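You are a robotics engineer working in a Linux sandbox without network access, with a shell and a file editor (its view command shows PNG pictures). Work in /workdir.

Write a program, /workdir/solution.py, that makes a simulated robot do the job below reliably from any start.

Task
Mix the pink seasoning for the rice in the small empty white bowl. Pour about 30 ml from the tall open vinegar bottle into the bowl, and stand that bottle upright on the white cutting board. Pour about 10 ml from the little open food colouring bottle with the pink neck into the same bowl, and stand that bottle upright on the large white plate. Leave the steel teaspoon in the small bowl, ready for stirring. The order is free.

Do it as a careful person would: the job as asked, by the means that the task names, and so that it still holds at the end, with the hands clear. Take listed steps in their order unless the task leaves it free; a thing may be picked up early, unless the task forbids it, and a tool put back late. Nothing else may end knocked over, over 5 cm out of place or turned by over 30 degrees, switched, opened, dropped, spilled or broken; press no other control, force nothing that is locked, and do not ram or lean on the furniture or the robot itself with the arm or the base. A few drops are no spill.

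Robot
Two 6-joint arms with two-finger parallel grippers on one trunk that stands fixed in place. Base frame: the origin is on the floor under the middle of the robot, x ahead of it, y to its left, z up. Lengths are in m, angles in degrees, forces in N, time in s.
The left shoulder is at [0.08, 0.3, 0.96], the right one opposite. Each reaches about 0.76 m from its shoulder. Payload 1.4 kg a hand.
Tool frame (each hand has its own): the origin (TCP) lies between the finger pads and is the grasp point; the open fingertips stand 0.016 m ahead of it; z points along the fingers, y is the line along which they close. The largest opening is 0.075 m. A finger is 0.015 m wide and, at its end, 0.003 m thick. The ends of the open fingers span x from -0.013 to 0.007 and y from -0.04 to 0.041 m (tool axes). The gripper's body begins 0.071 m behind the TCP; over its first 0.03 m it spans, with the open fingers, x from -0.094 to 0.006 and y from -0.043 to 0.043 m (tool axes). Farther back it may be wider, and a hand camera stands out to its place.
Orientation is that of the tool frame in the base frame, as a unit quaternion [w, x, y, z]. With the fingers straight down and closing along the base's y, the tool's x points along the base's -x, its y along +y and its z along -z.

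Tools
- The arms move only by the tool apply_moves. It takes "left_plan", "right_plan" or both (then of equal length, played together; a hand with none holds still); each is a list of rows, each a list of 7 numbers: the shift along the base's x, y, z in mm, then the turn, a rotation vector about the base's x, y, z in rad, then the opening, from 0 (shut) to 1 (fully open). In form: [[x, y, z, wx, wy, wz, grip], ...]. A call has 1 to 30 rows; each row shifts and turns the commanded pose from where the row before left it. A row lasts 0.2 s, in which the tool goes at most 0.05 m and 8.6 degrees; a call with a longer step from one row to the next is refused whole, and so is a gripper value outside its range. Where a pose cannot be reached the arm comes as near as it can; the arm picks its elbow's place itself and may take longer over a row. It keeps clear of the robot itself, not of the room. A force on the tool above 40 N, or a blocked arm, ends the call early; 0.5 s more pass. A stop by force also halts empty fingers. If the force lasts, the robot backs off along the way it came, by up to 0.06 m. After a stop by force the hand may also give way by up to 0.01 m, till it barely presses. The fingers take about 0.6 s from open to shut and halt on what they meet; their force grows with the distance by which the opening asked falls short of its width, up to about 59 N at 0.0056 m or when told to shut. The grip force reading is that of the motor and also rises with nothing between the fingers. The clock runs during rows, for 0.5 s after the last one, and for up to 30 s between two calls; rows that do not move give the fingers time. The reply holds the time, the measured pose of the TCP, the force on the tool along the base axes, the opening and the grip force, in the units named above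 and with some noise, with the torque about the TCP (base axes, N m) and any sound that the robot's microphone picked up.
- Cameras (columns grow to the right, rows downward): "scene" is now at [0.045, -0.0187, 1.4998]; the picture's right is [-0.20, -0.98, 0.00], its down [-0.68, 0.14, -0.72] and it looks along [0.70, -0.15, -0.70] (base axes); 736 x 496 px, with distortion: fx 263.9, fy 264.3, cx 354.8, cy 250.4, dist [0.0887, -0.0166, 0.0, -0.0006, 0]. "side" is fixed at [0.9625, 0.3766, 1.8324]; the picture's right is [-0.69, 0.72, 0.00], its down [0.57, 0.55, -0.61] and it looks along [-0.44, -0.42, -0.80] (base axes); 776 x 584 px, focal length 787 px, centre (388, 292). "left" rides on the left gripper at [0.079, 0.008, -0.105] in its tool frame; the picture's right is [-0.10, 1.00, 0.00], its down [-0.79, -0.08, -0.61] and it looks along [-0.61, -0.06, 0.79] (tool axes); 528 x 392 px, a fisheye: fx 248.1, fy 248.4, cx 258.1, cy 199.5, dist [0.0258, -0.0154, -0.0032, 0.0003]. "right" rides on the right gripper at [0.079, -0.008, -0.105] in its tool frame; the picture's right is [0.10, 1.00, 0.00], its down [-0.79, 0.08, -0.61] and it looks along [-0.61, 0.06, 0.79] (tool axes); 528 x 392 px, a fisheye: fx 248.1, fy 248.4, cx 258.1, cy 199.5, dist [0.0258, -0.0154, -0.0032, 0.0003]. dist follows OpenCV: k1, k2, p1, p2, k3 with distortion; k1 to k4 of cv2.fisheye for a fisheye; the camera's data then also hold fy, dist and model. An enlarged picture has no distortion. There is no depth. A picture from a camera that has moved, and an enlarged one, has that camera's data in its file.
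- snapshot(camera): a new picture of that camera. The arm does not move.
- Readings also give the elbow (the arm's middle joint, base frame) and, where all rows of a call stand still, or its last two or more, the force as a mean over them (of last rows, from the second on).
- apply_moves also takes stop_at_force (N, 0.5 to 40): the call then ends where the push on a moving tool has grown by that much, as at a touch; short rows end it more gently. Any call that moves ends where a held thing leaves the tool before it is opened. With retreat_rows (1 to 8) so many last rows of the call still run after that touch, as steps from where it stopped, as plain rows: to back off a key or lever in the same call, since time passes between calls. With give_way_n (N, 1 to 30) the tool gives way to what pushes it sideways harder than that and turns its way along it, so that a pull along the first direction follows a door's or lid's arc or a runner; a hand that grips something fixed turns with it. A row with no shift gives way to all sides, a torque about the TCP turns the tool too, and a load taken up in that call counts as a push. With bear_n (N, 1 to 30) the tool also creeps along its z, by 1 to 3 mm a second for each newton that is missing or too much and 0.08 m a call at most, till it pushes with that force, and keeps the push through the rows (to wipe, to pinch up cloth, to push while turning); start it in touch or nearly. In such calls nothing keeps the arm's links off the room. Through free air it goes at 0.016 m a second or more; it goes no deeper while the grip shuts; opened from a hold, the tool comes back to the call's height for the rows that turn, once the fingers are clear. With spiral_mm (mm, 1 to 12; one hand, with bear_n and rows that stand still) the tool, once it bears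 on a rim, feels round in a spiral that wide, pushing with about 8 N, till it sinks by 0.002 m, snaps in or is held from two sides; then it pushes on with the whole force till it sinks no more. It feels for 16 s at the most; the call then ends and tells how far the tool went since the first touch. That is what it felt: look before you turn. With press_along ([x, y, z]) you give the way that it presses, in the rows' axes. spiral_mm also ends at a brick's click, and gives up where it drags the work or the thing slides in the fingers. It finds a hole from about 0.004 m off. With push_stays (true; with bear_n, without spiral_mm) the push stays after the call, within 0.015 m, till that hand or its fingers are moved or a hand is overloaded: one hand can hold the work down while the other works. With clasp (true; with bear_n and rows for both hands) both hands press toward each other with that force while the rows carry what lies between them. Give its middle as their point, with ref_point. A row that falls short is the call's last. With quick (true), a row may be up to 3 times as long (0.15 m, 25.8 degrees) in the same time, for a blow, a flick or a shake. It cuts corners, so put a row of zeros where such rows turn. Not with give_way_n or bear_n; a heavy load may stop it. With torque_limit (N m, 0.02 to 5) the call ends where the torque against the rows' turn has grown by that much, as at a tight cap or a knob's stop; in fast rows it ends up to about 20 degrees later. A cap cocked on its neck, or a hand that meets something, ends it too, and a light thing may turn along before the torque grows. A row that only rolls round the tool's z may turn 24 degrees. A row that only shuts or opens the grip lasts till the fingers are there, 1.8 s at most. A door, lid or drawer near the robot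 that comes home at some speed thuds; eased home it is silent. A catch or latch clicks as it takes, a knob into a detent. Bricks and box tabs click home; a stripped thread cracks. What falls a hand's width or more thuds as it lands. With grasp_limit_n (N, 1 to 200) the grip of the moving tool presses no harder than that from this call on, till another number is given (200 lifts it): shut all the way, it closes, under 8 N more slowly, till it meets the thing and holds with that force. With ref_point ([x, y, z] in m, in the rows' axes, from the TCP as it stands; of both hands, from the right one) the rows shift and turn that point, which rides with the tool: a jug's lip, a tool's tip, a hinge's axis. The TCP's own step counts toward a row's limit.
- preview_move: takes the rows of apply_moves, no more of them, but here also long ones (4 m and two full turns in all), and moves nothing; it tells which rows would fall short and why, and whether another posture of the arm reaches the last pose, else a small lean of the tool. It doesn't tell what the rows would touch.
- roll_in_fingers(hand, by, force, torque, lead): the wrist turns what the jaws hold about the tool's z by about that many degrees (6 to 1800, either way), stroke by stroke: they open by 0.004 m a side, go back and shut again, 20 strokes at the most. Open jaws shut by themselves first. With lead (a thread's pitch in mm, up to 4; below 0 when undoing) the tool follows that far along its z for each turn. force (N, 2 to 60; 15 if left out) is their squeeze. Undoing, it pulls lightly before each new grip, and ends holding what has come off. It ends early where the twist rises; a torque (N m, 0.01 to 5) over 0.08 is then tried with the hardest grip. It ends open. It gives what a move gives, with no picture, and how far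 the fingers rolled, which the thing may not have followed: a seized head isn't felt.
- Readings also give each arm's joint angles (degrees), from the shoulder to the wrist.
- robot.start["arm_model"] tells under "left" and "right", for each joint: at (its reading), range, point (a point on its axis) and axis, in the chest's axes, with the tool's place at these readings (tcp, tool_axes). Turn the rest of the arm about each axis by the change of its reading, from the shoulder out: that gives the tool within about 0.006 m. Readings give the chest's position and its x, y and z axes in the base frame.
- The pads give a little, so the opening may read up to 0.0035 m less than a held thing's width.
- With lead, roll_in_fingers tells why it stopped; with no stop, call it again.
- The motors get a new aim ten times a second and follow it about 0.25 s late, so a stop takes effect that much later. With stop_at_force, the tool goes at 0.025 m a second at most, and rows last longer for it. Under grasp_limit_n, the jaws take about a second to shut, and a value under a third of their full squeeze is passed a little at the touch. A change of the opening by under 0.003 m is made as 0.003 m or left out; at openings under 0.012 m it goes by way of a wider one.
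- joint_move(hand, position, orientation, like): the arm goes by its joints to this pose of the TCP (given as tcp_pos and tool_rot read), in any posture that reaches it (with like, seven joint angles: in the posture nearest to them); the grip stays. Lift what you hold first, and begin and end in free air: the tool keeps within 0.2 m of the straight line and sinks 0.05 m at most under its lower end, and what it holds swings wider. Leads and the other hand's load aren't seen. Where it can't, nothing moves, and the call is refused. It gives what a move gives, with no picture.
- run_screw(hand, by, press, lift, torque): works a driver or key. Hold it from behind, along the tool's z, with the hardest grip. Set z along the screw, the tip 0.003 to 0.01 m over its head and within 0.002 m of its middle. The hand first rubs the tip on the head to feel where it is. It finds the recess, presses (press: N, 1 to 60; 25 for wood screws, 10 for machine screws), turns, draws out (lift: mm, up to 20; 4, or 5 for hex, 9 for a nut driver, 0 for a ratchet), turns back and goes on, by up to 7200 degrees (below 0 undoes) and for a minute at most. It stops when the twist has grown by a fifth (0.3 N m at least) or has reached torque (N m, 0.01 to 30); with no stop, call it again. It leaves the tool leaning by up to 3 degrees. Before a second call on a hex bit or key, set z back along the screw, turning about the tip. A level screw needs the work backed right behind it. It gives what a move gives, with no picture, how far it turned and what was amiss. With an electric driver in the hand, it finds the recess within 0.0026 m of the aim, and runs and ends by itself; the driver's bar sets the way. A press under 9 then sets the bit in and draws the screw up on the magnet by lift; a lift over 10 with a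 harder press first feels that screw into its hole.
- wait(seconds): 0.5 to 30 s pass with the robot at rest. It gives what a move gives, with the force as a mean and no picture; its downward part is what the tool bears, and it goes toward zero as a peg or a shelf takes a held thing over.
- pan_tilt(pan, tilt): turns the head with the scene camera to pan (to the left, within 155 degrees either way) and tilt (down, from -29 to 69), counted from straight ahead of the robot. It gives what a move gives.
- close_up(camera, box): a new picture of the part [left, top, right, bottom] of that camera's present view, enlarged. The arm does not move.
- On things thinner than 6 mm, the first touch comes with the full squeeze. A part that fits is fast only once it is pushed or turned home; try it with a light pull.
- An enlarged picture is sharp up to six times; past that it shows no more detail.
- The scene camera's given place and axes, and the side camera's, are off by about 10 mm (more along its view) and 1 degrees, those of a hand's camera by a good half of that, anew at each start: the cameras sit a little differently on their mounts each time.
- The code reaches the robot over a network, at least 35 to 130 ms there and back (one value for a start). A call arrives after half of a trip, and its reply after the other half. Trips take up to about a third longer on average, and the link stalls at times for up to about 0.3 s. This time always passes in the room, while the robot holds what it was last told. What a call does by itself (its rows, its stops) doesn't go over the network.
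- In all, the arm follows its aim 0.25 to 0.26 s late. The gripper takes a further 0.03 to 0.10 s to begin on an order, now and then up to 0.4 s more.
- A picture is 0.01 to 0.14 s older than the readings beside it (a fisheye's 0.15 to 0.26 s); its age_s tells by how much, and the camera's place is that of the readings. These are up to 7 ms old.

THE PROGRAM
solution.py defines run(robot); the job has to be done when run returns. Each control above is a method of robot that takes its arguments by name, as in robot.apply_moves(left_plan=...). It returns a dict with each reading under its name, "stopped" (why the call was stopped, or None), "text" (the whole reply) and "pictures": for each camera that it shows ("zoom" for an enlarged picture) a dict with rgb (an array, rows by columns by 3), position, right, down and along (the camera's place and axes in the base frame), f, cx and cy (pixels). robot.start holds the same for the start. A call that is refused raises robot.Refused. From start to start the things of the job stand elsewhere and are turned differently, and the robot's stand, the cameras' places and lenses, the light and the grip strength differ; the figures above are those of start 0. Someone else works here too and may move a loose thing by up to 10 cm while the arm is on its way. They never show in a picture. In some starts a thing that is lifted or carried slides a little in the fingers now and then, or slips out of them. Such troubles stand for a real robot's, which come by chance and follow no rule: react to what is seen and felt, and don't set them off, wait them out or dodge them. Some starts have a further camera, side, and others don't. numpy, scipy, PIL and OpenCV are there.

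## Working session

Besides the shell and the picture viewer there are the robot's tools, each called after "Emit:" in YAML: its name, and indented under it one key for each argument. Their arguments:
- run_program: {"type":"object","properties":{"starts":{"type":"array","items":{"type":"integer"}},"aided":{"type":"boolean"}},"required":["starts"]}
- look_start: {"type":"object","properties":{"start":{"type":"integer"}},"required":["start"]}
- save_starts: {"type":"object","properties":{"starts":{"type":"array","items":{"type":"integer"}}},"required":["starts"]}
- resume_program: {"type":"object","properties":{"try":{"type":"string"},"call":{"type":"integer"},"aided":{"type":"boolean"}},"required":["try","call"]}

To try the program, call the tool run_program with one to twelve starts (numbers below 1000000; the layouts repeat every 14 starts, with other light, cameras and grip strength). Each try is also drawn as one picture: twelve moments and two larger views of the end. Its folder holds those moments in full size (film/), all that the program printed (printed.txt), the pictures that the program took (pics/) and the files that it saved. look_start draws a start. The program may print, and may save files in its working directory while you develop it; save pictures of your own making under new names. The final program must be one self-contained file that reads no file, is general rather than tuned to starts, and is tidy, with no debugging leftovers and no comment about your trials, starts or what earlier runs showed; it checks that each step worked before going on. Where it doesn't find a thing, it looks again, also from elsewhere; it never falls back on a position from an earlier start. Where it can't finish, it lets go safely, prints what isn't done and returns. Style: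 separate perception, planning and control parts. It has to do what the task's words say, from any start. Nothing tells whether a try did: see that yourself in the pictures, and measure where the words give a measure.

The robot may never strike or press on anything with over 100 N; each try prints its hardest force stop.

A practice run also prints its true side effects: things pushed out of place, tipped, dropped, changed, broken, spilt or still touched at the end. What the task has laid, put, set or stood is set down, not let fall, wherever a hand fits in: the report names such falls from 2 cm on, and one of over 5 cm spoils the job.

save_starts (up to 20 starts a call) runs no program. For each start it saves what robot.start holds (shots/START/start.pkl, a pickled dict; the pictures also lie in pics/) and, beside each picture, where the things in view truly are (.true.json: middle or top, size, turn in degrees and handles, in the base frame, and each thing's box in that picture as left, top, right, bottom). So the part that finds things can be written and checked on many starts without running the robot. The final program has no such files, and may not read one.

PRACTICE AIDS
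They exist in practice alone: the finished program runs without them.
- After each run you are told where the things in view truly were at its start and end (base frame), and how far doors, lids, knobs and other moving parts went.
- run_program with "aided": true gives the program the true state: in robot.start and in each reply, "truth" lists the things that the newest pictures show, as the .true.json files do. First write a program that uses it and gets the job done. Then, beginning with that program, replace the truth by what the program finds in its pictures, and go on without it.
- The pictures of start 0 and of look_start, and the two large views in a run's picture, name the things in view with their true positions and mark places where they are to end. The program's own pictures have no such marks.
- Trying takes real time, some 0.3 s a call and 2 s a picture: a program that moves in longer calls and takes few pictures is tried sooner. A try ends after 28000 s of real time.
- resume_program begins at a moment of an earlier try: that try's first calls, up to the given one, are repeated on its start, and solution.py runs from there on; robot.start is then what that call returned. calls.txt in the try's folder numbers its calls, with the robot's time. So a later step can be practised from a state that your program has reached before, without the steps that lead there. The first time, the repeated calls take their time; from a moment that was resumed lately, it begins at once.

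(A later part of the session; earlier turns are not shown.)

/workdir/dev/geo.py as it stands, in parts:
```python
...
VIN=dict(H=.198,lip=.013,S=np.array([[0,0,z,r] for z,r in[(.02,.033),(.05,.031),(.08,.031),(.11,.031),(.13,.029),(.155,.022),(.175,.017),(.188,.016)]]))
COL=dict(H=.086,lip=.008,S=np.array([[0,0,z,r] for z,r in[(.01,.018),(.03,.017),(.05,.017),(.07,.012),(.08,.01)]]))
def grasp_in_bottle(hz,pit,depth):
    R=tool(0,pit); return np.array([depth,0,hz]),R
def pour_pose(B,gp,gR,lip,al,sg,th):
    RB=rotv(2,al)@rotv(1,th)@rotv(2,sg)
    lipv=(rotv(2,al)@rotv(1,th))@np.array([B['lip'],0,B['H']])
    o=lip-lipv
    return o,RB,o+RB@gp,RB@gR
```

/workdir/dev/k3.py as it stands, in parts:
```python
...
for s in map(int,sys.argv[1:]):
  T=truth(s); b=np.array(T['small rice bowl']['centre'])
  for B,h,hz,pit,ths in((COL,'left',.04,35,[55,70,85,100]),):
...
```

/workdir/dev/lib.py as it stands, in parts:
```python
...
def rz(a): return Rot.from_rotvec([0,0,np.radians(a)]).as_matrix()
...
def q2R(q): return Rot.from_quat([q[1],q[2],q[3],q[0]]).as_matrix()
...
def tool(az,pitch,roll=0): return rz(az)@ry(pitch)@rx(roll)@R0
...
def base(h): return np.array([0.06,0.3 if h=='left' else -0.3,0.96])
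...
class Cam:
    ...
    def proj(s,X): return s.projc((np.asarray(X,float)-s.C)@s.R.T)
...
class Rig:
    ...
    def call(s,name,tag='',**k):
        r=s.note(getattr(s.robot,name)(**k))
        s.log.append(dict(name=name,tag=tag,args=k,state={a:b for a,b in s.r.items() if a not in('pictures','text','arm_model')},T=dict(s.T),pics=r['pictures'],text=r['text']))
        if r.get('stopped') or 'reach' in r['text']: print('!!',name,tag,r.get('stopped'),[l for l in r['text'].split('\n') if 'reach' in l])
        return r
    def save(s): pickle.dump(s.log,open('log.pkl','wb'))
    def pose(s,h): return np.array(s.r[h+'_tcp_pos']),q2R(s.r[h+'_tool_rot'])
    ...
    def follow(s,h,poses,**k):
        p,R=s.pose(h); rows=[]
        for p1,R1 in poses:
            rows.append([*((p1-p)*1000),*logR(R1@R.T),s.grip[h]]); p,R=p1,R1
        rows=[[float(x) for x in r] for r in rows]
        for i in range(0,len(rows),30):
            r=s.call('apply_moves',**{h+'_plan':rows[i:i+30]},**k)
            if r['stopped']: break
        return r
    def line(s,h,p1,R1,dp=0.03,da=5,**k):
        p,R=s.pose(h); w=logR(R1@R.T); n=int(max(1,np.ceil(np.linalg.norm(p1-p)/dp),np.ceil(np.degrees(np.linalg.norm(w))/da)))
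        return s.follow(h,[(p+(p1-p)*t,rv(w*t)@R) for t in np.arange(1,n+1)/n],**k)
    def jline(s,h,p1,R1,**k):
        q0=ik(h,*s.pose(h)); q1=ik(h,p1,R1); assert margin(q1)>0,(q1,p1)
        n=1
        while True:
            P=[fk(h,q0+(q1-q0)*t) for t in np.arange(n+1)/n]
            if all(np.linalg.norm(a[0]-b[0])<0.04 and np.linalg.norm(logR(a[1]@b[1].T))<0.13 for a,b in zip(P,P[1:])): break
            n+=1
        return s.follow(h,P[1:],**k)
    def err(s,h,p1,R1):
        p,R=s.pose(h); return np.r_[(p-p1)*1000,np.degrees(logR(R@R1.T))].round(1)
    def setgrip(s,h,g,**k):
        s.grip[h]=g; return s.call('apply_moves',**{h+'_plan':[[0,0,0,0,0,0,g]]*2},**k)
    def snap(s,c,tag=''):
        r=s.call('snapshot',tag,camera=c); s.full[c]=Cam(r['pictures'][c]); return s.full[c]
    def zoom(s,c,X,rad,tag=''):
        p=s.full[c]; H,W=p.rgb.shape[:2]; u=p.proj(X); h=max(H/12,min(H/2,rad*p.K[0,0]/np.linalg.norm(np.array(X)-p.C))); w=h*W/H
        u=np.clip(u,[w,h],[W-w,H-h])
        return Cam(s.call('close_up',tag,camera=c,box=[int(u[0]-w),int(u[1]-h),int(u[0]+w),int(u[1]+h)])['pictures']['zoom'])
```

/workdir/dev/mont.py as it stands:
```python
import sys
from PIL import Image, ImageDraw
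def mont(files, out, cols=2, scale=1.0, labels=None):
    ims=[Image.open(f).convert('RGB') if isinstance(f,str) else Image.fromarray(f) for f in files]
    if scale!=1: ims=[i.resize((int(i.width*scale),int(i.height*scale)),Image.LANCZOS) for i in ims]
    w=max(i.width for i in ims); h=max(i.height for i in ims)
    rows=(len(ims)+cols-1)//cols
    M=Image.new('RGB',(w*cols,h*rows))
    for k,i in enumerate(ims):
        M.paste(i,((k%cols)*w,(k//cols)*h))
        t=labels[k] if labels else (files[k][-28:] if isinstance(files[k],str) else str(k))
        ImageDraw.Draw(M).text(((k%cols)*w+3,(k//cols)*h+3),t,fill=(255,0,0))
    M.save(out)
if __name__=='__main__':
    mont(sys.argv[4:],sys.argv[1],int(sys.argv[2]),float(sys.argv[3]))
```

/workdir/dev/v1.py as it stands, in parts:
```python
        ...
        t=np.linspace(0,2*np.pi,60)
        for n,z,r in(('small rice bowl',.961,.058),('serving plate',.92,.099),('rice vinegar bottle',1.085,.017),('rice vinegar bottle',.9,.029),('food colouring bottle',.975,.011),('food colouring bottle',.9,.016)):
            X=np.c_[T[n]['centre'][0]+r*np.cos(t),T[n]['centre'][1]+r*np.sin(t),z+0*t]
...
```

View /workdir/view/a.png

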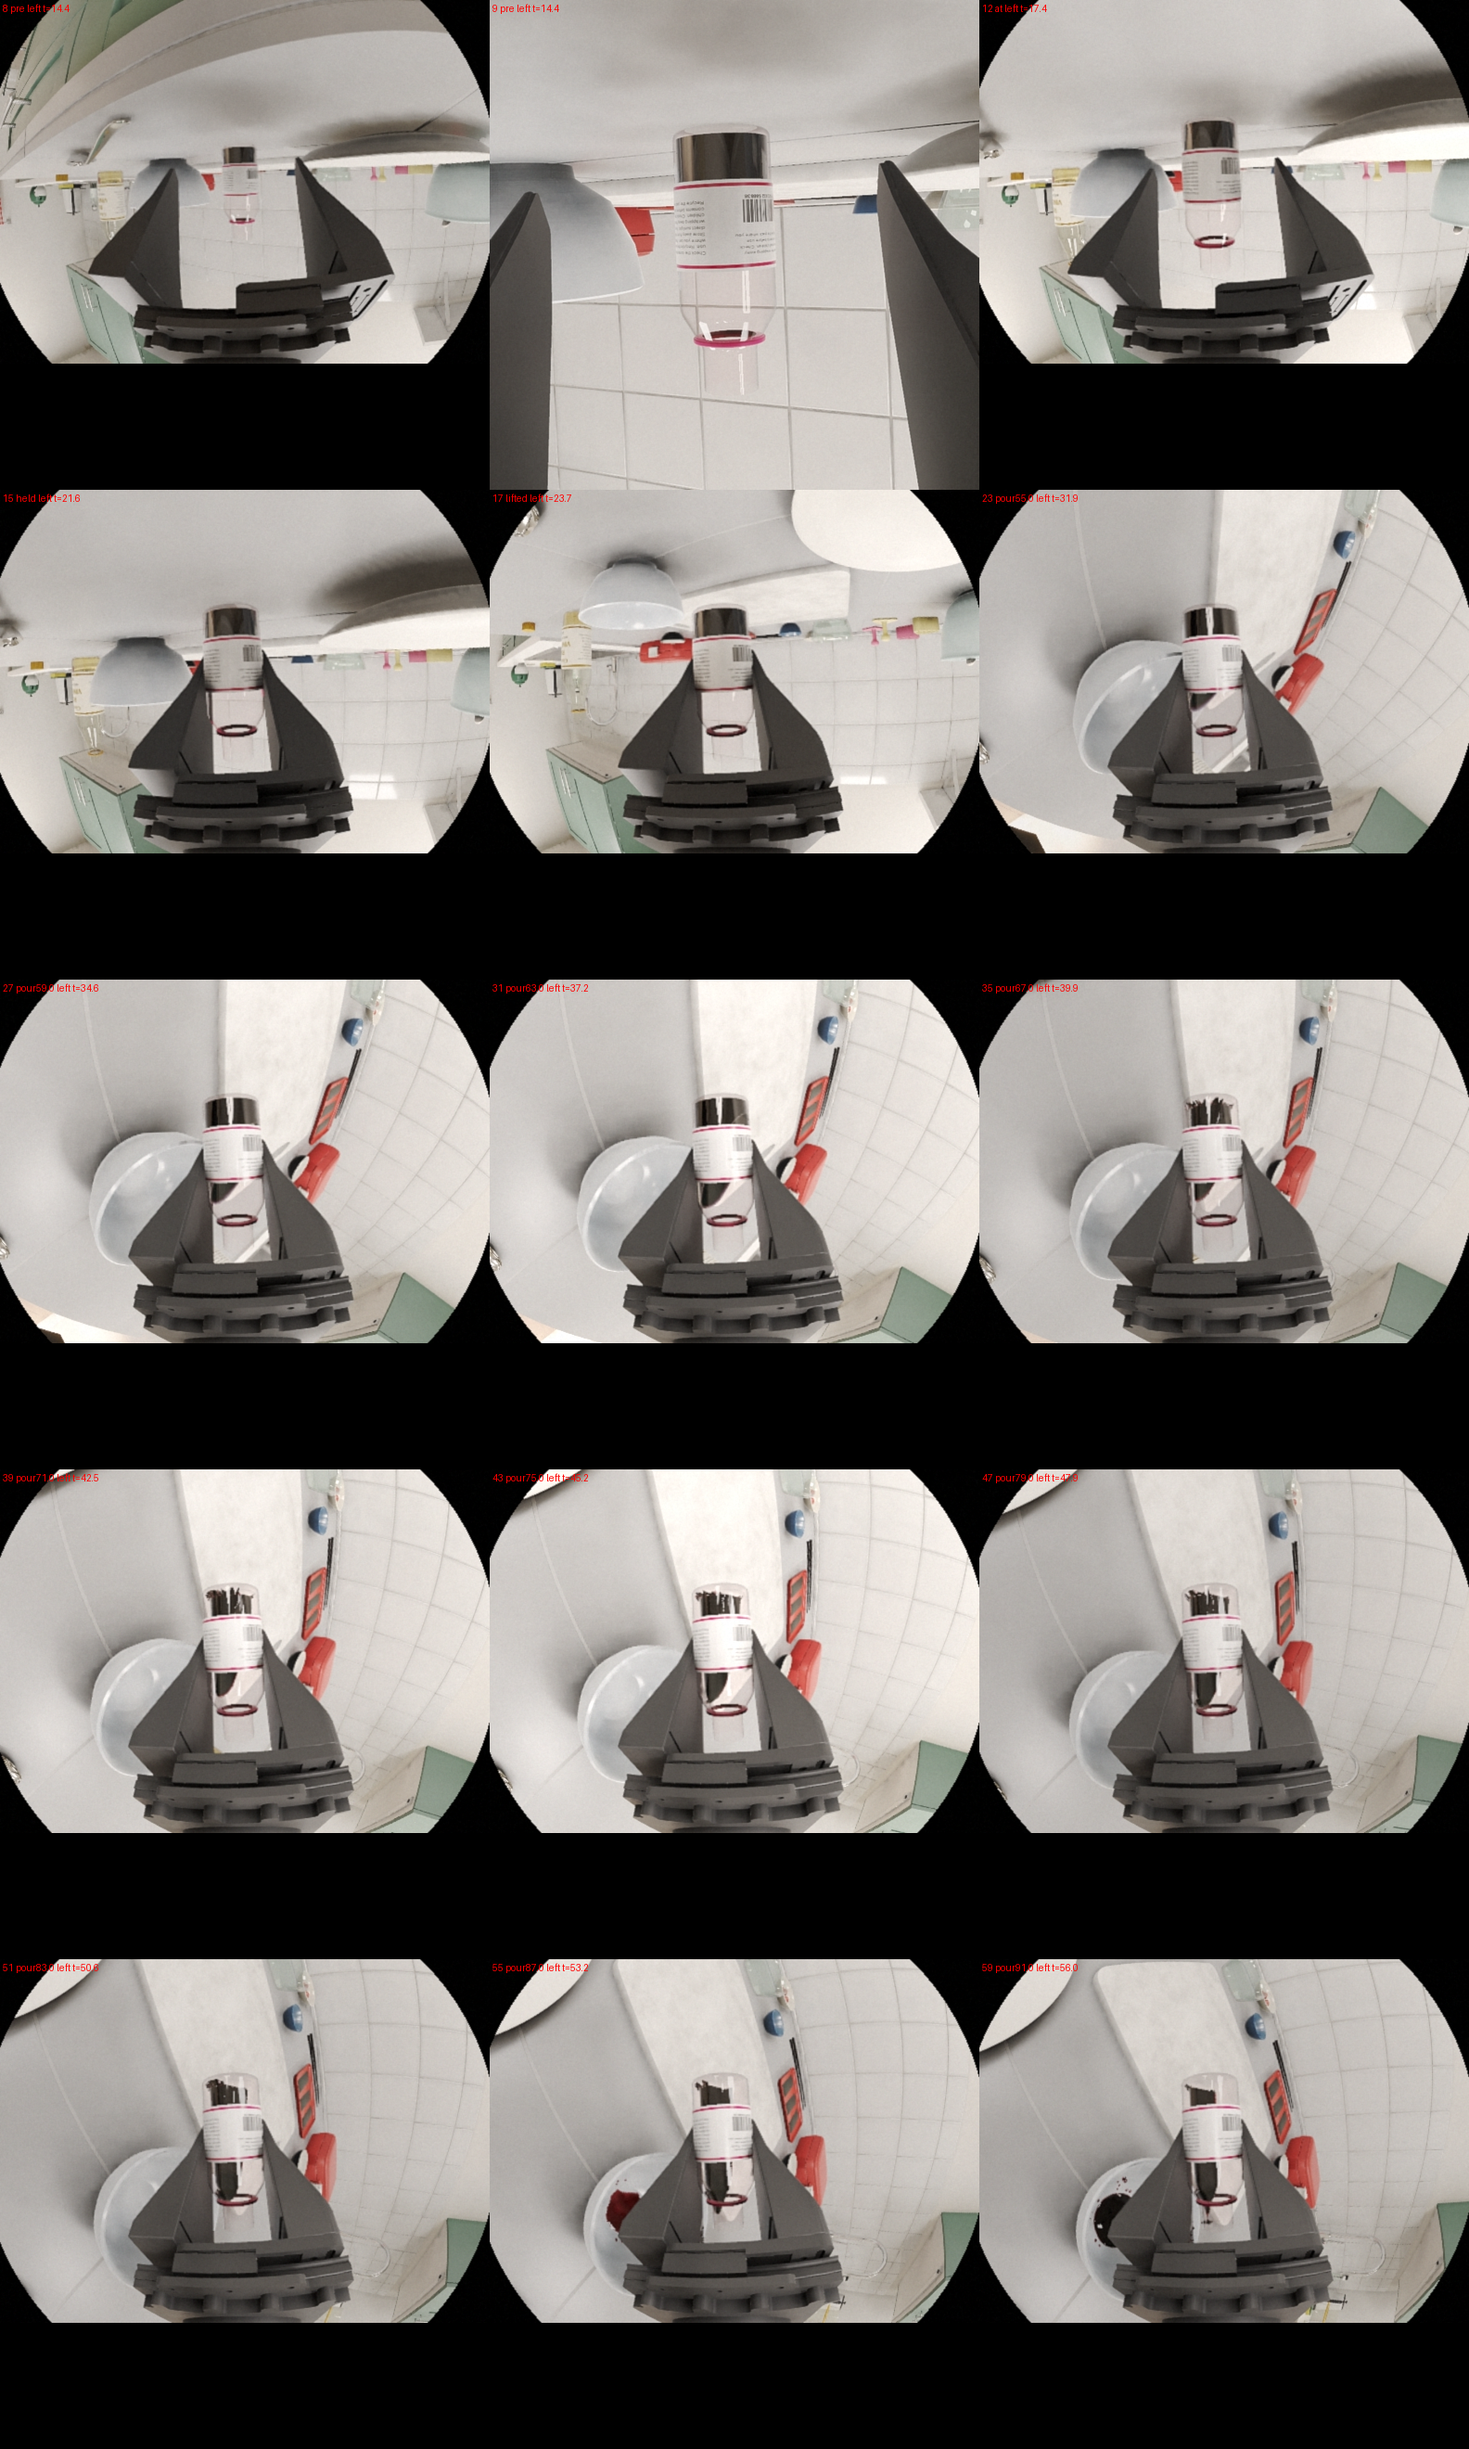

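```bash
cd /workdir/dev; python3 - <<'E'
from lib import *
from mont import mont
L=pickle.load(open('../runs/006_start2/log.pkl','rb'))
for i,e in enumerate(L):
    if e['pics'] and 50<i<105: print(i,e['tag'],e['name'],e['args'].get('camera'),end='; ')
g=lambda i:list(L[i]['pics'].values())[0]['rgb']
f=lambda tag,cam,name='close_up':[i for i,e in enumerate(L) if e['tag']==tag and e['args'].get('camera')==cam and e['name']==name]
ids=[f('pour87.0','side')[0],f('pour91.0','side')[0],f('bowl','side')[0],f('bowl','scene')[0]]
mont([g(i) for i in ids],'../view/a.png',2,.8)
ids=[f('pre','right')[0]]+[f(t,'right','snapshot')[0] for t in('pre','at','held','lifted')]+[f('post','left')[0]]
mont([g(i) for i in ids],'../view/b.png',3,.9)
i=f('lifted','right','snapshot')[0]; print(L[i-1]['text'], L[i-1]['args'])
E
```

```text
51 pour83.0 snapshot left; 52 pour83.0 close_up side; 55 pour87.0 snapshot left; 56 pour87.0 close_up side; 59 pour91.0 snapshot left; 60 pour91.0 close_up side; 63 after snapshot left; 78 post snapshot left; 79 post close_up left; 82 bowl close_up scene; 83 bowl close_up side; 87 pre snapshot right; 88 pre close_up right; 91 at snapshot right; 94 held snapshot right; 96 lifted snapshot right; 102 pour60.0 snapshot right; 103 pour60.0 close_up side; 104 pour60.0 close_up scene; time: 95.8
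left_tcp_pos: [0.2113, 0.5604, 1.1636]
left_tool_rot: [0.436, -0.432, 0.75, 0.248]
left_force: [0.0, 0.3, -1.6]
left_moment: [0.04, -0.01, -0.02]
left_width: 0.0747
left_gripper_force: 0.0
left_joint angles: [-60.1, -27.8, 0.0, 101.1, 46.5, 89.5, 0.0]
left_elbow: [0.0092, 0.211, 1.194]
right_tcp_pos: [0.5732, -0.223, 1.0948]
right_tool_rot: [0.623, -0.059, 0.778, 0.048]
right_force: [-0.9, -0.1, -0.8]
right_moment: [0.09, -0.14, -0.06]
right_width: 0.0223
right_gripper_force: 42.8
right_joint angles: [8.5, 5.2, 0.0, 105.9, -8.5, 89.8, 0.0]
right_elbow: [0.104, -0.2939, 1.2231]
right joints allow a turn about the tool's z of: [110.0, -110.0]
chest position: [0.0001, 0.0001, 0.9599]
chest axes: [[1.0, 0.0, 0.0], [0.0, 1.0, 0.0], [0.0, 0.0, 1.0]]
head pan, tilt: [-0.1, 48.1]
stopped in row 7 (right hand): the held thing left the tool; the commanded pose is now the measured one {'right_plan': [[-0.03486091458471119, -0.058308775747778485, 14.40000000000008, 0.00047085696727010236, 0.00012794834425021448, 0.0006313139056705222, 0.0], [-0.03486091458471119, -0.05830877574775073, 14.399999999999968, 0.0004708569672700918, 0.00012794834425023727, 0.0006313139056705419, 0.0], [-0.03486091458471119, -0.058308775747778485, 14.399999999999968, 0.0004708569672701052, 0.00012794834425021947, 0.0006313139056705211, 0.0], [-0.03486091458471119, -0.05830877574775073, 14.399999999999968, 0.00047085696727009775, 0.00012794834425021976, 0.0006313139056705309, 0.0], [-0.03486091458471119, -0.058308775747778485, 14.40000000000019, 0.00047085696727009515, 0.00012794834425026237, 0.0006313139056705485, 0.0], [-0.03486091458471119, -0.05830877574775073, 14.399999999999968, 0.00047085696727009504, 0.0001279483442502117, 0.0006313139056705038, 0.0], [-0.03486091458471119, -0.058308775747778485, 14.399999999999968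, 0.00047085696727009303, 0.0001279483442502422, 0.000631313905670523, 0.0]]}
```

View /workdir/view/a.png

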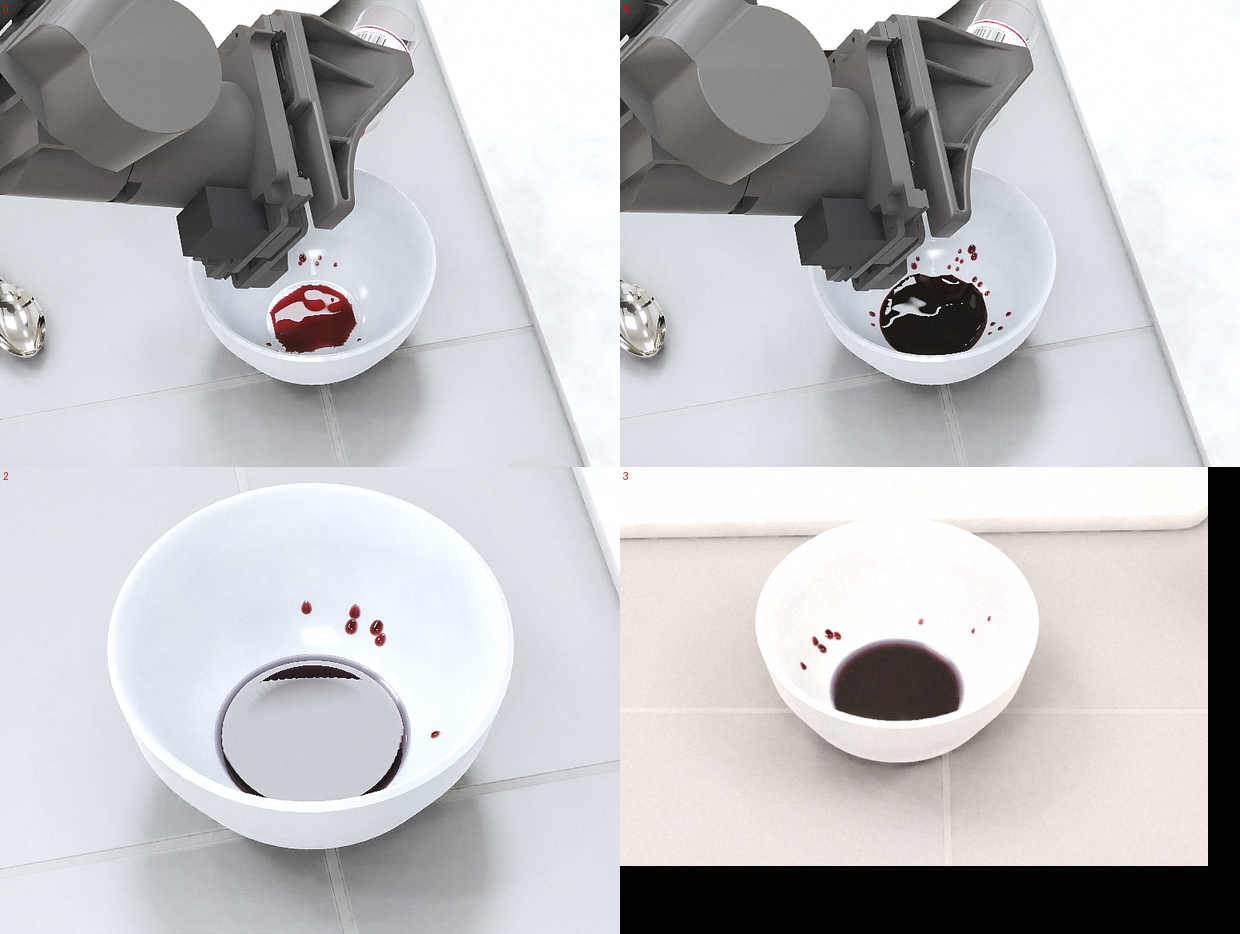

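View /workdir/view/b.png

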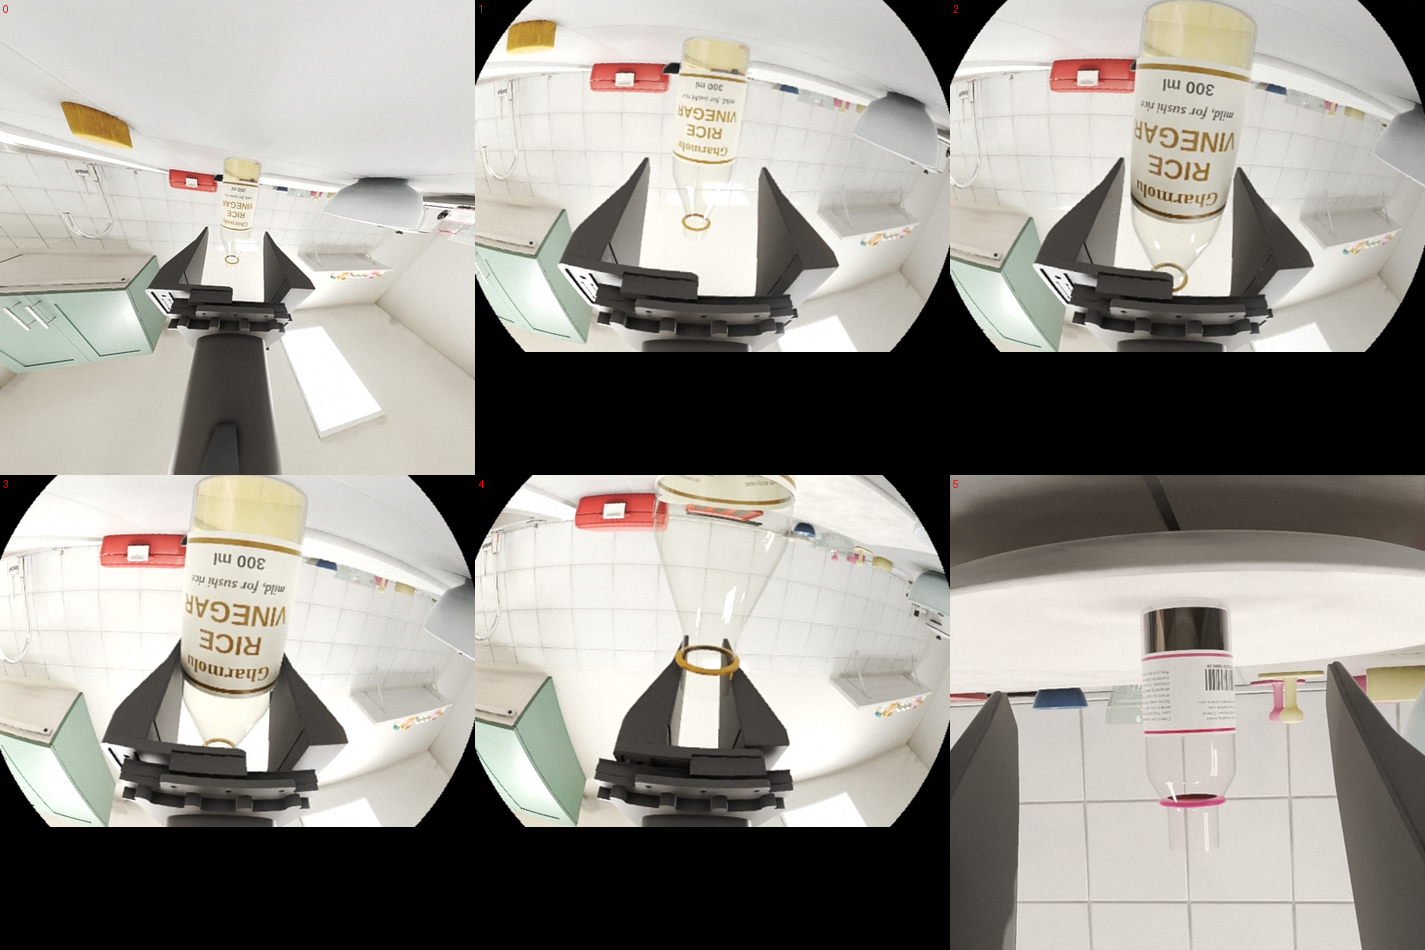

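```bash
cd /workdir; cat > dev/ex.py <<'E'
from geo import *
def park(g,h):
    s=1 if h=='left' else -1
    g.jline(h,base(h)+rz(s*60)@[0.3,0,0.2],tool(s*60,30))
def begin(g):
    row=[0,0,30,0,0,0,1]
    r=g.call('apply_moves',left_plan=[row]*4,right_plan=[row]*4)
    for h in('left','right'): park(g,h)
    g.call('pan_tilt',pan=0,tilt=48); g.snap('scene','survey')
def pick(g,name,B,h,hz,pit,force,depth=0.006):
    gp,gR=grasp_in_bottle(hz,pit,depth)
    for k in range(3):
        c=np.array(g.T[name]['centre']); c[2]=.9; d=c-base(h); az=np.degrees(np.arctan2(d[1],d[0]))
        p=c+rz(az)@gp; R=rz(az)@gR; back=-rz(az)[:,0]
        if k==0: g.jline(h,p+back*.13+[0,0,.1],R)
        g.line(h,p+back*.08,R); g.line(h,p+back*.08,R)
        g.snap(h,'pre'); g.zoom(h,c+[0,0,B['H']/2],B['H']*.5,'pre')
        if np.linalg.norm(c[:2]-g.T[name]['centre'][:2])>.005: print('moved',name,g.T[name]); continue
        g.line(h,p,R,dp=.015); g.line(h,p,R); g.snap(h,'at')
        g.setgrip(h,0,grasp_limit_n=force); g.call('wait',seconds=.7); print(h,'width',g.r[h+'_width'],g.r[h+'_gripper_force'],g.r[h+'_force'],g.T[name])
        g.snap(h,'held'); ok=True
        for dz in(.01,.02,.04,.07,.1):
            r=g.line(h,p+[0,0,dz],R,dp=.015); g.snap(h,'lifted'); print(dz,g.r[h+'_width'],g.r[h+'_force'],g.T[name]['foot_top_z'],g.T[name]['tilt'])
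            if r['stopped'] or g.T[name]['foot_top_z'][0]<.9+dz-.025: ok=False; break
        if ok: return gp,gR
        g.setgrip(h,1); g.line(h,g.pose(h)[0]+back*.08,R); g.snap(h,'re')
    raise SystemExit
def to_pour(g,B,h,gp,gR,lip,al,sg,th0):
    P=[]
    for th in np.linspace(0,th0,int(th0/4)+1):
        up=max(0,(1-th/th0))*(B['H']-.02)
        o,RB,p1,R1=pour_pose(B,gp,gR,lip+[0,0,up],al,sg,th); P.append((p1,R1))
    g.jline(h,*P[0]); g.follow(h,P[1:]); g.line(h,*P[-1]); return P
def put(g,name,B,h,gp,gR,goal):
    d=goal-base(h); az=np.degrees(np.arctan2(d[1],d[0])); p=goal+rz(az)@gp; R=rz(az)@gR; back=-rz(az)[:,0]
    g.jline(h,p+[0,0,.1],R); g.line(h,p+[0,0,.025],R); g.line(h,p+[0,0,.025],R); g.snap(h,'above'); print(g.T[name],g.r[h+'_force'])
    n=0
    for i in range(14):
        g.call('apply_moves',**{h+'_plan':[[0,0,-4,0,0,0,0]]}); print(g.err(h,p,R),g.r[h+'_force'],g.T[name]['foot_top_z'],g.T[name]['tilt'])
        n+=g.T[name]['foot_top_z'][0]<goal[2]+.001
        if n>2: break
    g.setgrip(h,1); g.call('wait',seconds=.5); g.line(h,p+back*.08+[0,0,.01],R,dp=.015); g.snap(h,'post'); g.zoom(h,goal+[0,0,B['H']/2],B['H']*.5,'post')
    g.line(h,p+back*.12+[0,0,.12],R); park(g,h)
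E
cat > solution.py <<'E'
import sys; sys.path.insert(0,'/workdir/dev')
from ex import *
def do(g,name,B,h,hz,pit,al,sg,th0,ths,goal,force):
    g.zoom('scene',g.T[name]['centre'],B['H']*.6,'bottle0'); g.zoom('side',g.T[name]['centre'],B['H']*.6,'bottle0')
    gp,gR=pick(g,name,B,h,hz,pit,force)
    b=np.array(g.T['small rice bowl']['centre']); lip=np.r_[b[:2]-0.015*rz(al)[:2,0],.961+(.055 if h=='left' else .045)]
    P=to_pour(g,B,h,gp,gR,lip,al,sg,th0)
    for th in ths:
        o,RB,p1,R1=pour_pose(B,gp,gR,lip,al,sg,th); g.line(h,p1,R1)
        for w in(0,1,2):
            if w: g.call('wait',seconds=w)
            g.snap(h,f'pour{th}'); g.zoom('side' if h=='left' else 'scene',b+[0,0,.02],.075,f'pour{th}')
        print(th,g.r['time'],g.err(h,p1,R1),g.T[name]['tilt'],np.array(g.T[name]['centre'])-(o+RB@[0,0,B['H']/2]),g.r[h+'_force'])
    g.line(h,*P[-1]); g.follow(h,P[::-1]); g.snap(h,'after')
    put(g,name,B,h,gp,gR,goal)
    g.zoom('scene',b,.07,'bowl'); g.zoom('side',b,.07,'bowl')
    g.zoom('scene',g.T[name]['centre'],B['H']*.6,'bottle1'); g.zoom('side',g.T[name]['centre'],B['H']*.6,'bottle1')
def run(robot):
    g=Rig(robot)
    try:
        begin(g)
        do(g,'food colouring bottle',COL,'left',.04,35,-135,85,70,np.arange(74,94,1.5),np.array(g.T['serving plate_top']['top']),30)
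        do(g,'rice vinegar bottle',VIN,'right',.09,12,100,-45,66,np.arange(70,86,1.),np.array(g.T['board_top']['top'])+[-.06,-.08,0],200)
    finally: g.save()
E
```

```text
(no output)
```

Emit:
run_program:
  starts: [3]
  aided: true

```text
start 3: the program crashed; ended at 166 s after 209 calls; force stops 0; side effects: vinegar is still touched; something was spilt; picture: runs/007_start3/film.png
truly, at the start (base frame, m): rice vinegar bottle middle [0.547, -0.33, 0.999], turned -12.0 degrees; small rice bowl middle [0.524, -0.128, 0.93], turned 158.0 degrees; board top [0.765, -0.02, 0.911], turned -88.0 degrees; food colouring bottle middle [0.546, 0.04, 0.943], turned -7.0 degrees; serving plate top [0.445, 0.232, 0.906], turned 112.0 degrees; teaspoon middle [0.418, -0.164, 0.907], turned -89.0 degrees; serving plate middle [0.445, 0.232, 0.91], turned 112.0 degrees; vinegar cap middle [0.5, -0.4, 0.908], turned -90.0 degrees; right unit drawer middle [0.577, -0.3, 0.78], slid to 0.0 (shut 0.0, open 0.475); colouring cap middle [0.6, 0.33, 0.908], turned -90.0 degrees; right middle cupboard door middle [0.379, 0.176, 0.51], turned to 0.0 degrees (shut 0.0, open 108.0)
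truly, at the end (base frame, m): rice vinegar bottle middle [0.526, -0.168, 1.109], turned 44.0 degrees; small rice bowl middle [0.523, -0.129, 0.93], turned 159.0 degrees; board top [0.765, -0.02, 0.911], turned -88.0 degrees; food colouring bottle middle [0.452, 0.234, 0.949], turned 10.0 degrees; serving plate top [0.445, 0.232, 0.906], turned 112.0 degrees; teaspoon middle [0.418, -0.164, 0.907], turned -89.0 degrees; vinegar cap middle [0.5, -0.4, 0.908], turned -90.0 degrees; white board middle [0.765, -0.02, 0.905], turned -88.0 degrees; right unit drawer middle [0.577, -0.3, 0.78], slid to 0.0 (shut 0.0, open 0.475); dip dish middle [0.88, -0.295, 0.913], turned -90.0 degrees; serving plate middle [0.445, 0.232, 0.91], turned 112.0 degrees
truly, parts that move: right unit drawer slides from 0 (shut) to 475 (open) mm: 0 at the start, 0 to 0 on the way, 0 at the end; right middle cupboard door turns from 0 (shut) to 108 (open) degrees: 0 at the start, 0 to 0 on the way, 0 at the end; lunch box catch turns from 0 (shut) to 100 (open) degrees: 0 at the start, 0 to 0 on the way, 0 at the end
1  0.1 -0.1 -0. ] 94 [-0.0006 -0.0076 -0.0106] [0.8, 1.4, 1.4]
{'name': 'food colouring bottle', 'centre': [0.443, 0.235, 0.973], 'size': [0.032, 0.032, 0.086], 'yaw': 10.0, 'tilt': 2, 'foot_top_z': [0.93, 1.017]} [-2.0, -0.4, 0.7]
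[ 0.5  0.8 21.   0.1 -0.1  0.3] [-1.8, 0.4, 1.1] [0.929, 1.017] 2
[ 0.3  1.3 16.1  0.   0.1  0.3] [0.1, -0.4, 1.6] [0.925, 1.012] 2
[ 0.8  0.9 12.3  0.1  0.   0.2] [1.8, 0.5, 1.8] [0.921, 1.008] 2
[0.6 0.8 8.9 0.1 0.  0.2] [-0.5, -0.1, 1.5] [0.918, 1.005] 2
[0.3 0.5 3.9 0.1 0.  0.2] [0.1, 0.8, 1.5] [0.913, 1.0] 2
[1.2 0.6 0.4 0.1 0.1 0.2] [0.4, 0.0, 1.4] [0.909, 0.996] 2
[ 1.4  0.4 -2.7  0.  -0.2  0.2] [0.4, 0.4, 1.5] [0.906, 0.993] 2
[ 4.2 -0.1 -2.7 -0.1 -1.2  0.2] [-0.2, 0.2, 4.2] [0.906, 0.993] 2
[ 6.8 -0.7 -2.6 -0.3 -2.1  0.3] [0.1, 0.7, 5.4] [0.906, 0.994] 3
right width 0.0559 53.3 [-4.5, -0.4, -0.7] {'name': 'rice vinegar bottle', 'centre': [0.547, -0.331, 1.0], 'size': [0.058, 0.058, 0.198], 'yaw': -13.0, 'tilt': 2, 'foot_top_z': [0.9, 1.1]}
0.01 0.0559 [1.9, 0.3, -2.3] [0.899, 1.1] 2
0.02 0.0559 [4.2, -0.4, -5.8] [0.899, 1.102] 4
0.04 0.0559 [1.0, -0.4, -8.6] [0.916, 1.12] 5
0.07 0.0559 [-0.5, 1.1, -7.7] [0.964, 1.165] 2
0.1 0.0559 [0.7, 0.4, -7.6] [0.997, 1.198] 2
Traceback (most recent call last):
  File "solution.py", line 23, in run
    do(g,'rice vinegar bottle',VIN,'right',.09,12,100,-45,66,np.arange(70,86,1.),np.array(g.T['board_top']['top'])+[-.06,-.08,0],200)
    ~~^^^^^^^^^^^^^^^^^^^^^^^^^^^^^^^^^^^^^^^^^^^^^^^^^^^^^^^^^^^^^^^^^^^^^^^^^^^^^^^^^^^^^^^^^^^^^^^^^^^^^^^^^^^^^^^^^^^^^^^^^^^^^^^
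  File "solution.py", line 7, in do
    P=to_pour(g,B,h,gp,gR,lip,al,sg,th0)
  File "/workdir/dev/ex.py", line 33, in to_pour
    g.jline(h,*P[0]); g.follow(h,P[1:]); g.line(h,*P[-1]); return P
                      ~~~~~~~~^^^^^^^^^
  File "/workdir/dev/lib.py", line 85, in follow
    r=s.call('apply_moves',**{h+'_plan':rows[i:i+30]},**k)
  File "/workdir/dev/lib.py", line 72, in call
    r=s.note(getattr(s.robot,name)(**k))
             ~~~~~~~~~~~~~~~~~~~~~^^^^^
Refused: row 1 steps farther than a row can; nothing moved
```

```bash
cd /workdir; head -50 runs/007_start3/printed.txt | cut -c1-200
```

```text
left width 0.03 32.0 [-4.3, 1.8, -0.1] {'name': 'food colouring bottle', 'centre': [0.548, 0.043, 0.943], 'size': [0.032, 0.032, 0.086], 'yaw': -8.0, 'tilt': 0, 'foot_top_z': [0.9, 0.986]}
0.01 0.03 [-1.8, 0.7, -2.1] [0.9, 0.987] 1
0.02 0.03 [-4.3, 3.5, -3.6] [0.912, 0.999] 1
0.04 0.03 [-0.6, -0.3, -3.8] [0.941, 1.027] 0
0.07 0.03 [-0.6, 0.2, -3.0] [0.969, 1.055] 0
0.1 0.03 [-3.5, 1.9, -4.0] [1.004, 1.09] 0
74.0 40.9 [ 0.6 -0.   0.8 -0.6 -0.1 -0.1] 74 [-0.0014 -0.0054 -0.0078] [4.4, -4.1, 0.3]
75.5 46.8 [-1.   0.   2.6 -0.2 -0.1  0. ] 76 [-0.0025 -0.0055 -0.006 ] [3.9, -2.7, -0.1]
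77.0 52.5 [-0.2 -0.3  4.8 -0.2 -0.4 -0.3] 77 [-0.0025 -0.0055 -0.0041] [3.2, -3.1, 0.0]
78.5 58.4 [ 0.   0.9  7.5 -0.6 -0.3  0.2] 79 [-0.0015 -0.0055 -0.0003] [0.8, 0.1, 0.3]
80.0 64.4 [ 0.   0.4  5.8 -0.5 -0.4 -0.1] 80 [-0.0015 -0.0055 -0.0024] [0.4, 0.0, 1.4]
81.5 70.2 [-0.2  0.5 -3.1  0.6  0.1  0.3] 82 [-0.0015 -0.0055 -0.0116] [-0.1, -0.1, 0.7]
83.0 76.1 [-0.2 -0.5 -1.3  0.   0.1 -0.1] 83 [-0.0025 -0.0065 -0.0097] [0.1, 0.6, 1.1]
84.5 82.1 [ 0.7 -0.9  3.4 -0.4 -0.3 -0.4] 85 [-0.0014 -0.0074 -0.0058] [0.9, -1.1, 0.8]
86.0 87.9 [ 0.8  0.1 -1.   0.1  0.3  0.1] 86 [-0.0013 -0.0063 -0.01  ] [0.0, -0.1, 1.3]
87.5 93.8 [-0.4  0.1 -0.7  0.2 -0.   0.4] 88 [-0.0022 -0.0062 -0.0101] [0.5, 0.9, 1.3]
89.0 99.8 [-0.3  0.6 -1.2  0.  -0.1  0.1] 89 [-0.0021 -0.0061 -0.0112] [0.9, -1.5, 1.7]
90.5 105.6 [-0.3 -0.3  1.3  0.   0.1 -0.2] 91 [-0.002  -0.007  -0.0084] [0.0, -0.2, 0.9]
92.0 111.6 [ 0.2 -1.   2.5 -0.4  0.  -0.3] 92 [-0.0018 -0.0078 -0.0075] [0.4, 0.5, 1.1]
93.5 117.5 [ 0.4 -0.4 -0.1  0.1 -0.1 -0. ] 94 [-0.0006 -0.0076 -0.0106] [0.8, 1.4, 1.4]
{'name': 'food colouring bottle', 'centre': [0.443, 0.235, 0.973], 'size': [0.032, 0.032, 0.086], 'yaw': 10.0, 'tilt': 2, 'foot_top_z': [0.93, 1.017]} [-2.0, -0.4, 0.7]
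[ 0.5  0.8 21.   0.1 -0.1  0.3] [-1.8, 0.4, 1.1] [0.929, 1.017] 2
[ 0.3  1.3 16.1  0.   0.1  0.3] [0.1, -0.4, 1.6] [0.925, 1.012] 2
[ 0.8  0.9 12.3  0.1  0.   0.2] [1.8, 0.5, 1.8] [0.921, 1.008] 2
[0.6 0.8 8.9 0.1 0.  0.2] [-0.5, -0.1, 1.5] [0.918, 1.005] 2
[0.3 0.5 3.9 0.1 0.  0.2] [0.1, 0.8, 1.5] [0.913, 1.0] 2
[1.2 0.6 0.4 0.1 0.1 0.2] [0.4, 0.0, 1.4] [0.909, 0.996] 2
[ 1.4  0.4 -2.7  0.  -0.2  0.2] [0.4, 0.4, 1.5] [0.906, 0.993] 2
[ 4.2 -0.1 -2.7 -0.1 -1.2  0.2] [-0.2, 0.2, 4.2] [0.906, 0.993] 2
[ 6.8 -0.7 -2.6 -0.3 -2.1  0.3] [0.1, 0.7, 5.4] [0.906, 0.994] 3
right width 0.0559 53.3 [-4.5, -0.4, -0.7] {'name': 'rice vinegar bottle', 'centre': [0.547, -0.331, 1.0], 'size': [0.058, 0.058, 0.198], 'yaw': -13.0, 'tilt': 2, 'foot_top_z': [0.9, 1.1]}
0.01 0.0559 [1.9, 0.3, -2.3] [0.899, 1.1] 2
0.02 0.0559 [4.2, -0.4, -5.8] [0.899, 1.102] 4
0.04 0.0559 [1.0, -0.4, -8.6] [0.916, 1.12] 5
0.07 0.0559 [-0.5, 1.1, -7.7] [0.964, 1.165] 2
0.1 0.0559 [0.7, 0.4, -7.6] [0.997, 1.198] 2
Traceback (most recent call last):
  File "solution.py", line 23, in run
    do(g,'rice vinegar bottle',VIN,'right',.09,12,100,-45,66,np.arange(70,86,1.),np.array(g.T['board_top']['top'])+[-.06,-.08,0],200)
    ~~^^^^^^^^^^^^^^^^^^^^^^^^^^^^^^^^^^^^^^^^^^^^^^^^^^^^^^^^^^^^^^^^^^^^^^^^^^^^^^^^^^^^^^^^^^^^^^^^^^^^^^^^^^^^^^^^^^^^^^^^^^^^^^^
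  File "solution.py", line 7, in do
    P=to_pour(g,B,h,gp,gR,lip,al,sg,th0)
  File "/workdir/dev/ex.py", line 33, in to_pour
    g.jline(h,*P[0]); g.follow(h,P[1:]); g.line(h,*P[-1]); return P
                      ~~~~~~~~^^^^^^^^^
  File "/workdir/dev/lib.py", line 85, in follow
```

```bash
cd /workdir/dev; python3 - <<'E'
from lib import *
from mont import mont
L=pickle.load(open('../runs/007_start3/log.pkl','rb'))
ims=[];lab=[];ims2=[];lab2=[]
for i,e in enumerate(L):
    if e['tag'].startswith('pour') and float(e['tag'][4:])>=80:
        im=list(e['pics'].values())[0]['rgb']
        if e['args']['camera']=='side': ims.append(im[100:520,150:630]); lab.append(f"{e['tag']} {e['state']['time']}")
        else: ims2.append(im[130:360,0:320]); lab2.append(f"{e['tag']} {e['state']['time']}")
mont(ims,'../view/a.png',6,.5,lab); mont(ims2[2::3],'../view/b.png',5,.9,lab2[2::3])
E
```

```text
(no output)
```

View /workdir/view/a.png

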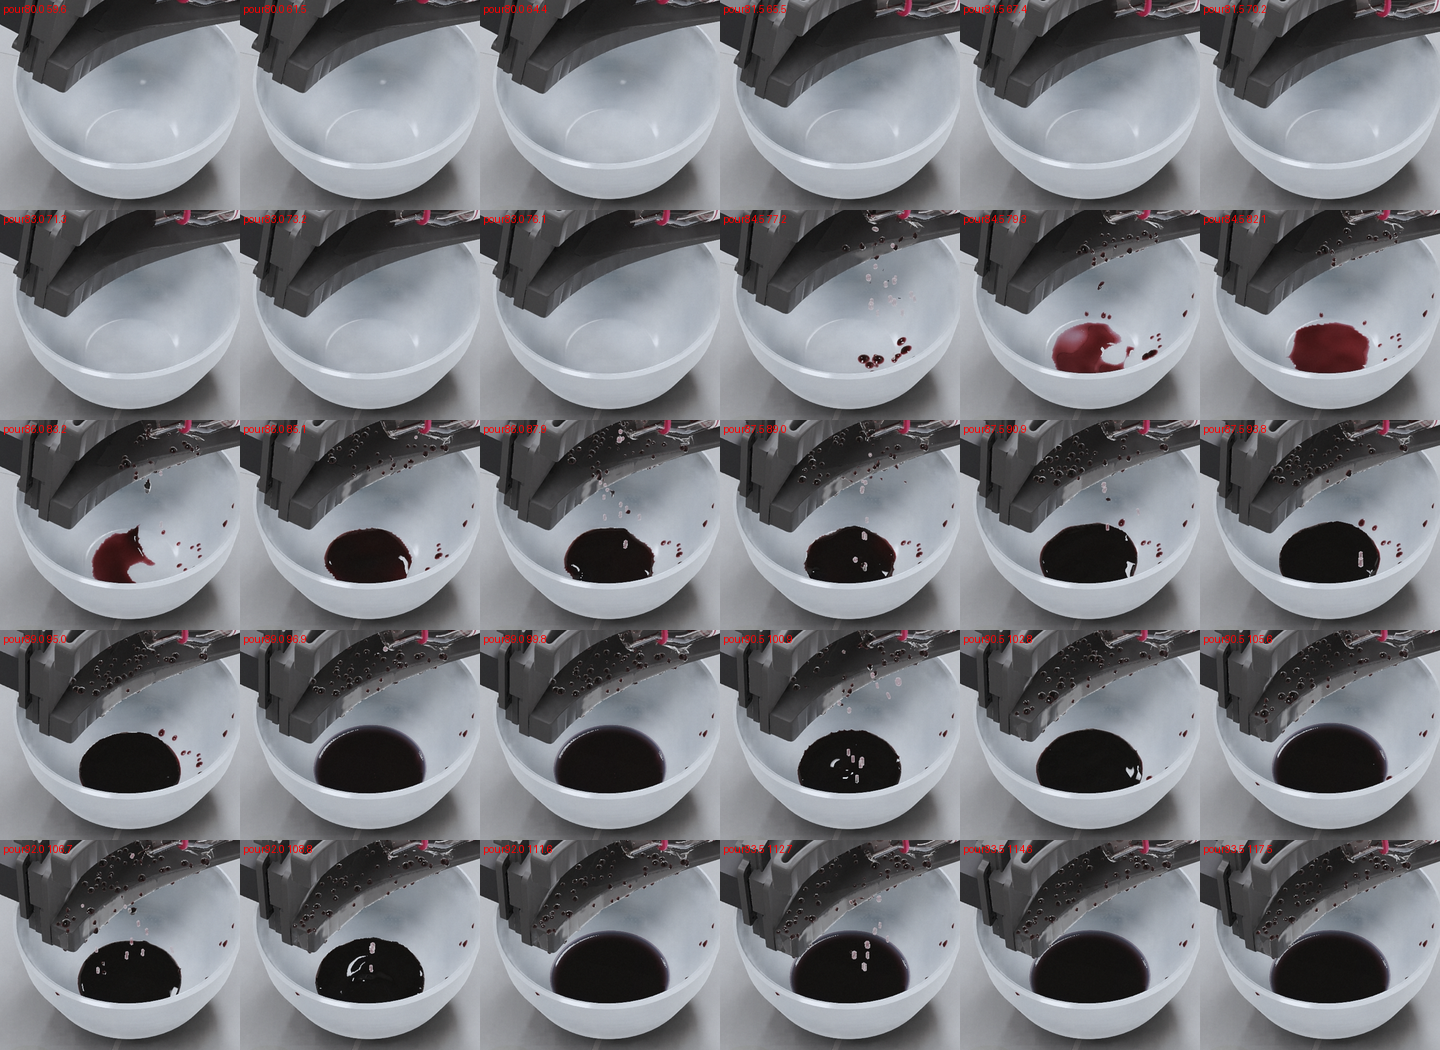

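View /workdir/view/b.png

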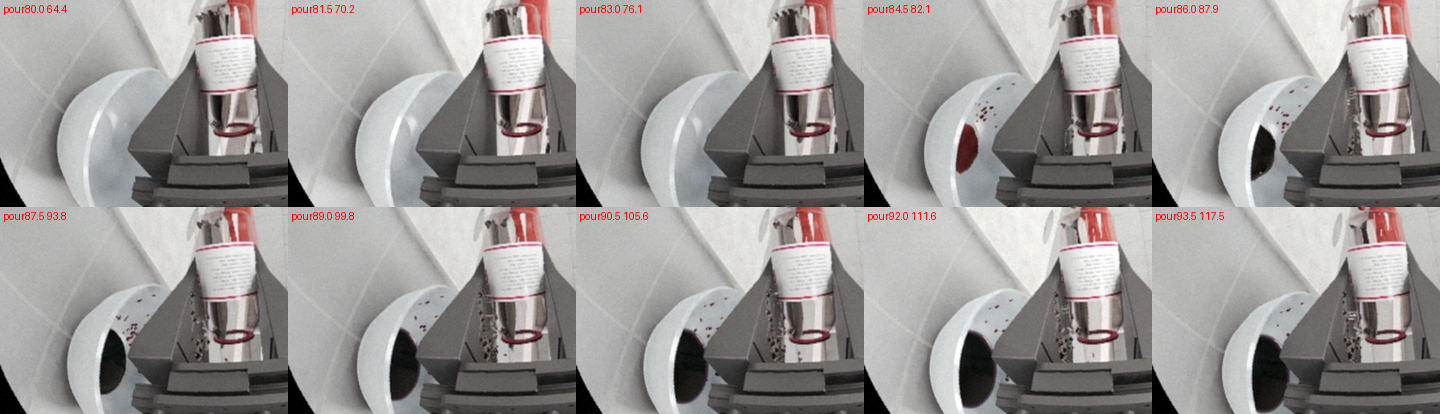

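```bash
cd /workdir/dev; python3 - <<'E'
from lib import *
from mont import mont
ims=[]
for run in('005_start3','005_start2'):
  L=pickle.load(open(f'../runs/{run}/log.pkl','rb'))
  for e in L:
    if e['tag']=='hand':
      for h in('left','right'):
        c=Cam(e['pics']['zoom']); p=np.array(e['state'][h+'_tcp_pos']); R=q2R(e['state'][h+'_tool_rot'])
        v=p-c.C; v/=np.linalg.norm(v); u=c.proj(p)
        if abs(v@R[:,1])>.6 and 0<u[0]<700 and 0<u[1]<500:
            sgn=np.sign(v@R[:,1]); print(run,h,e['args']['camera'],v@R)
            zz,xx=np.meshgrid(np.arange(-.14,.035,.00033),np.arange(-.115,.03,.00033))
            X=p+xx[...,None]*R[:,0]+zz[...,None]*R[:,2]-sgn*.0375*R[:,1]
            m=c.proj(X).astype(np.float32); im=cv2.remap(c.rgb,m[...,0],m[...,1],cv2.INTER_CUBIC)
            im=(255*(im/255.)**.6).astype(np.uint8)
            for z in np.arange(-.14,.035,.01):
                for x in np.arange(-.11,.03,.01): cv2.circle(im,(int((z+.14)/.00033),int((x+.115)/.00033)),1 if abs(x)+abs(z)>.001 else 3,(255,0,0),-1)
            ims.append(im)
mont(ims[:6],'../view/a.png',3)
E
```

```text
005_start3 right side [0.5205 0.8132 0.2604]
005_start3 left side [ 0.5812 -0.6442 -0.4973]
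005_start2 right side [-0.5478  0.6398  0.539 ]
005_start2 left side [ 0.7338  0.6591 -0.1649]
005_start2 left side [ 0.6557 -0.7373 -0.1628]
```

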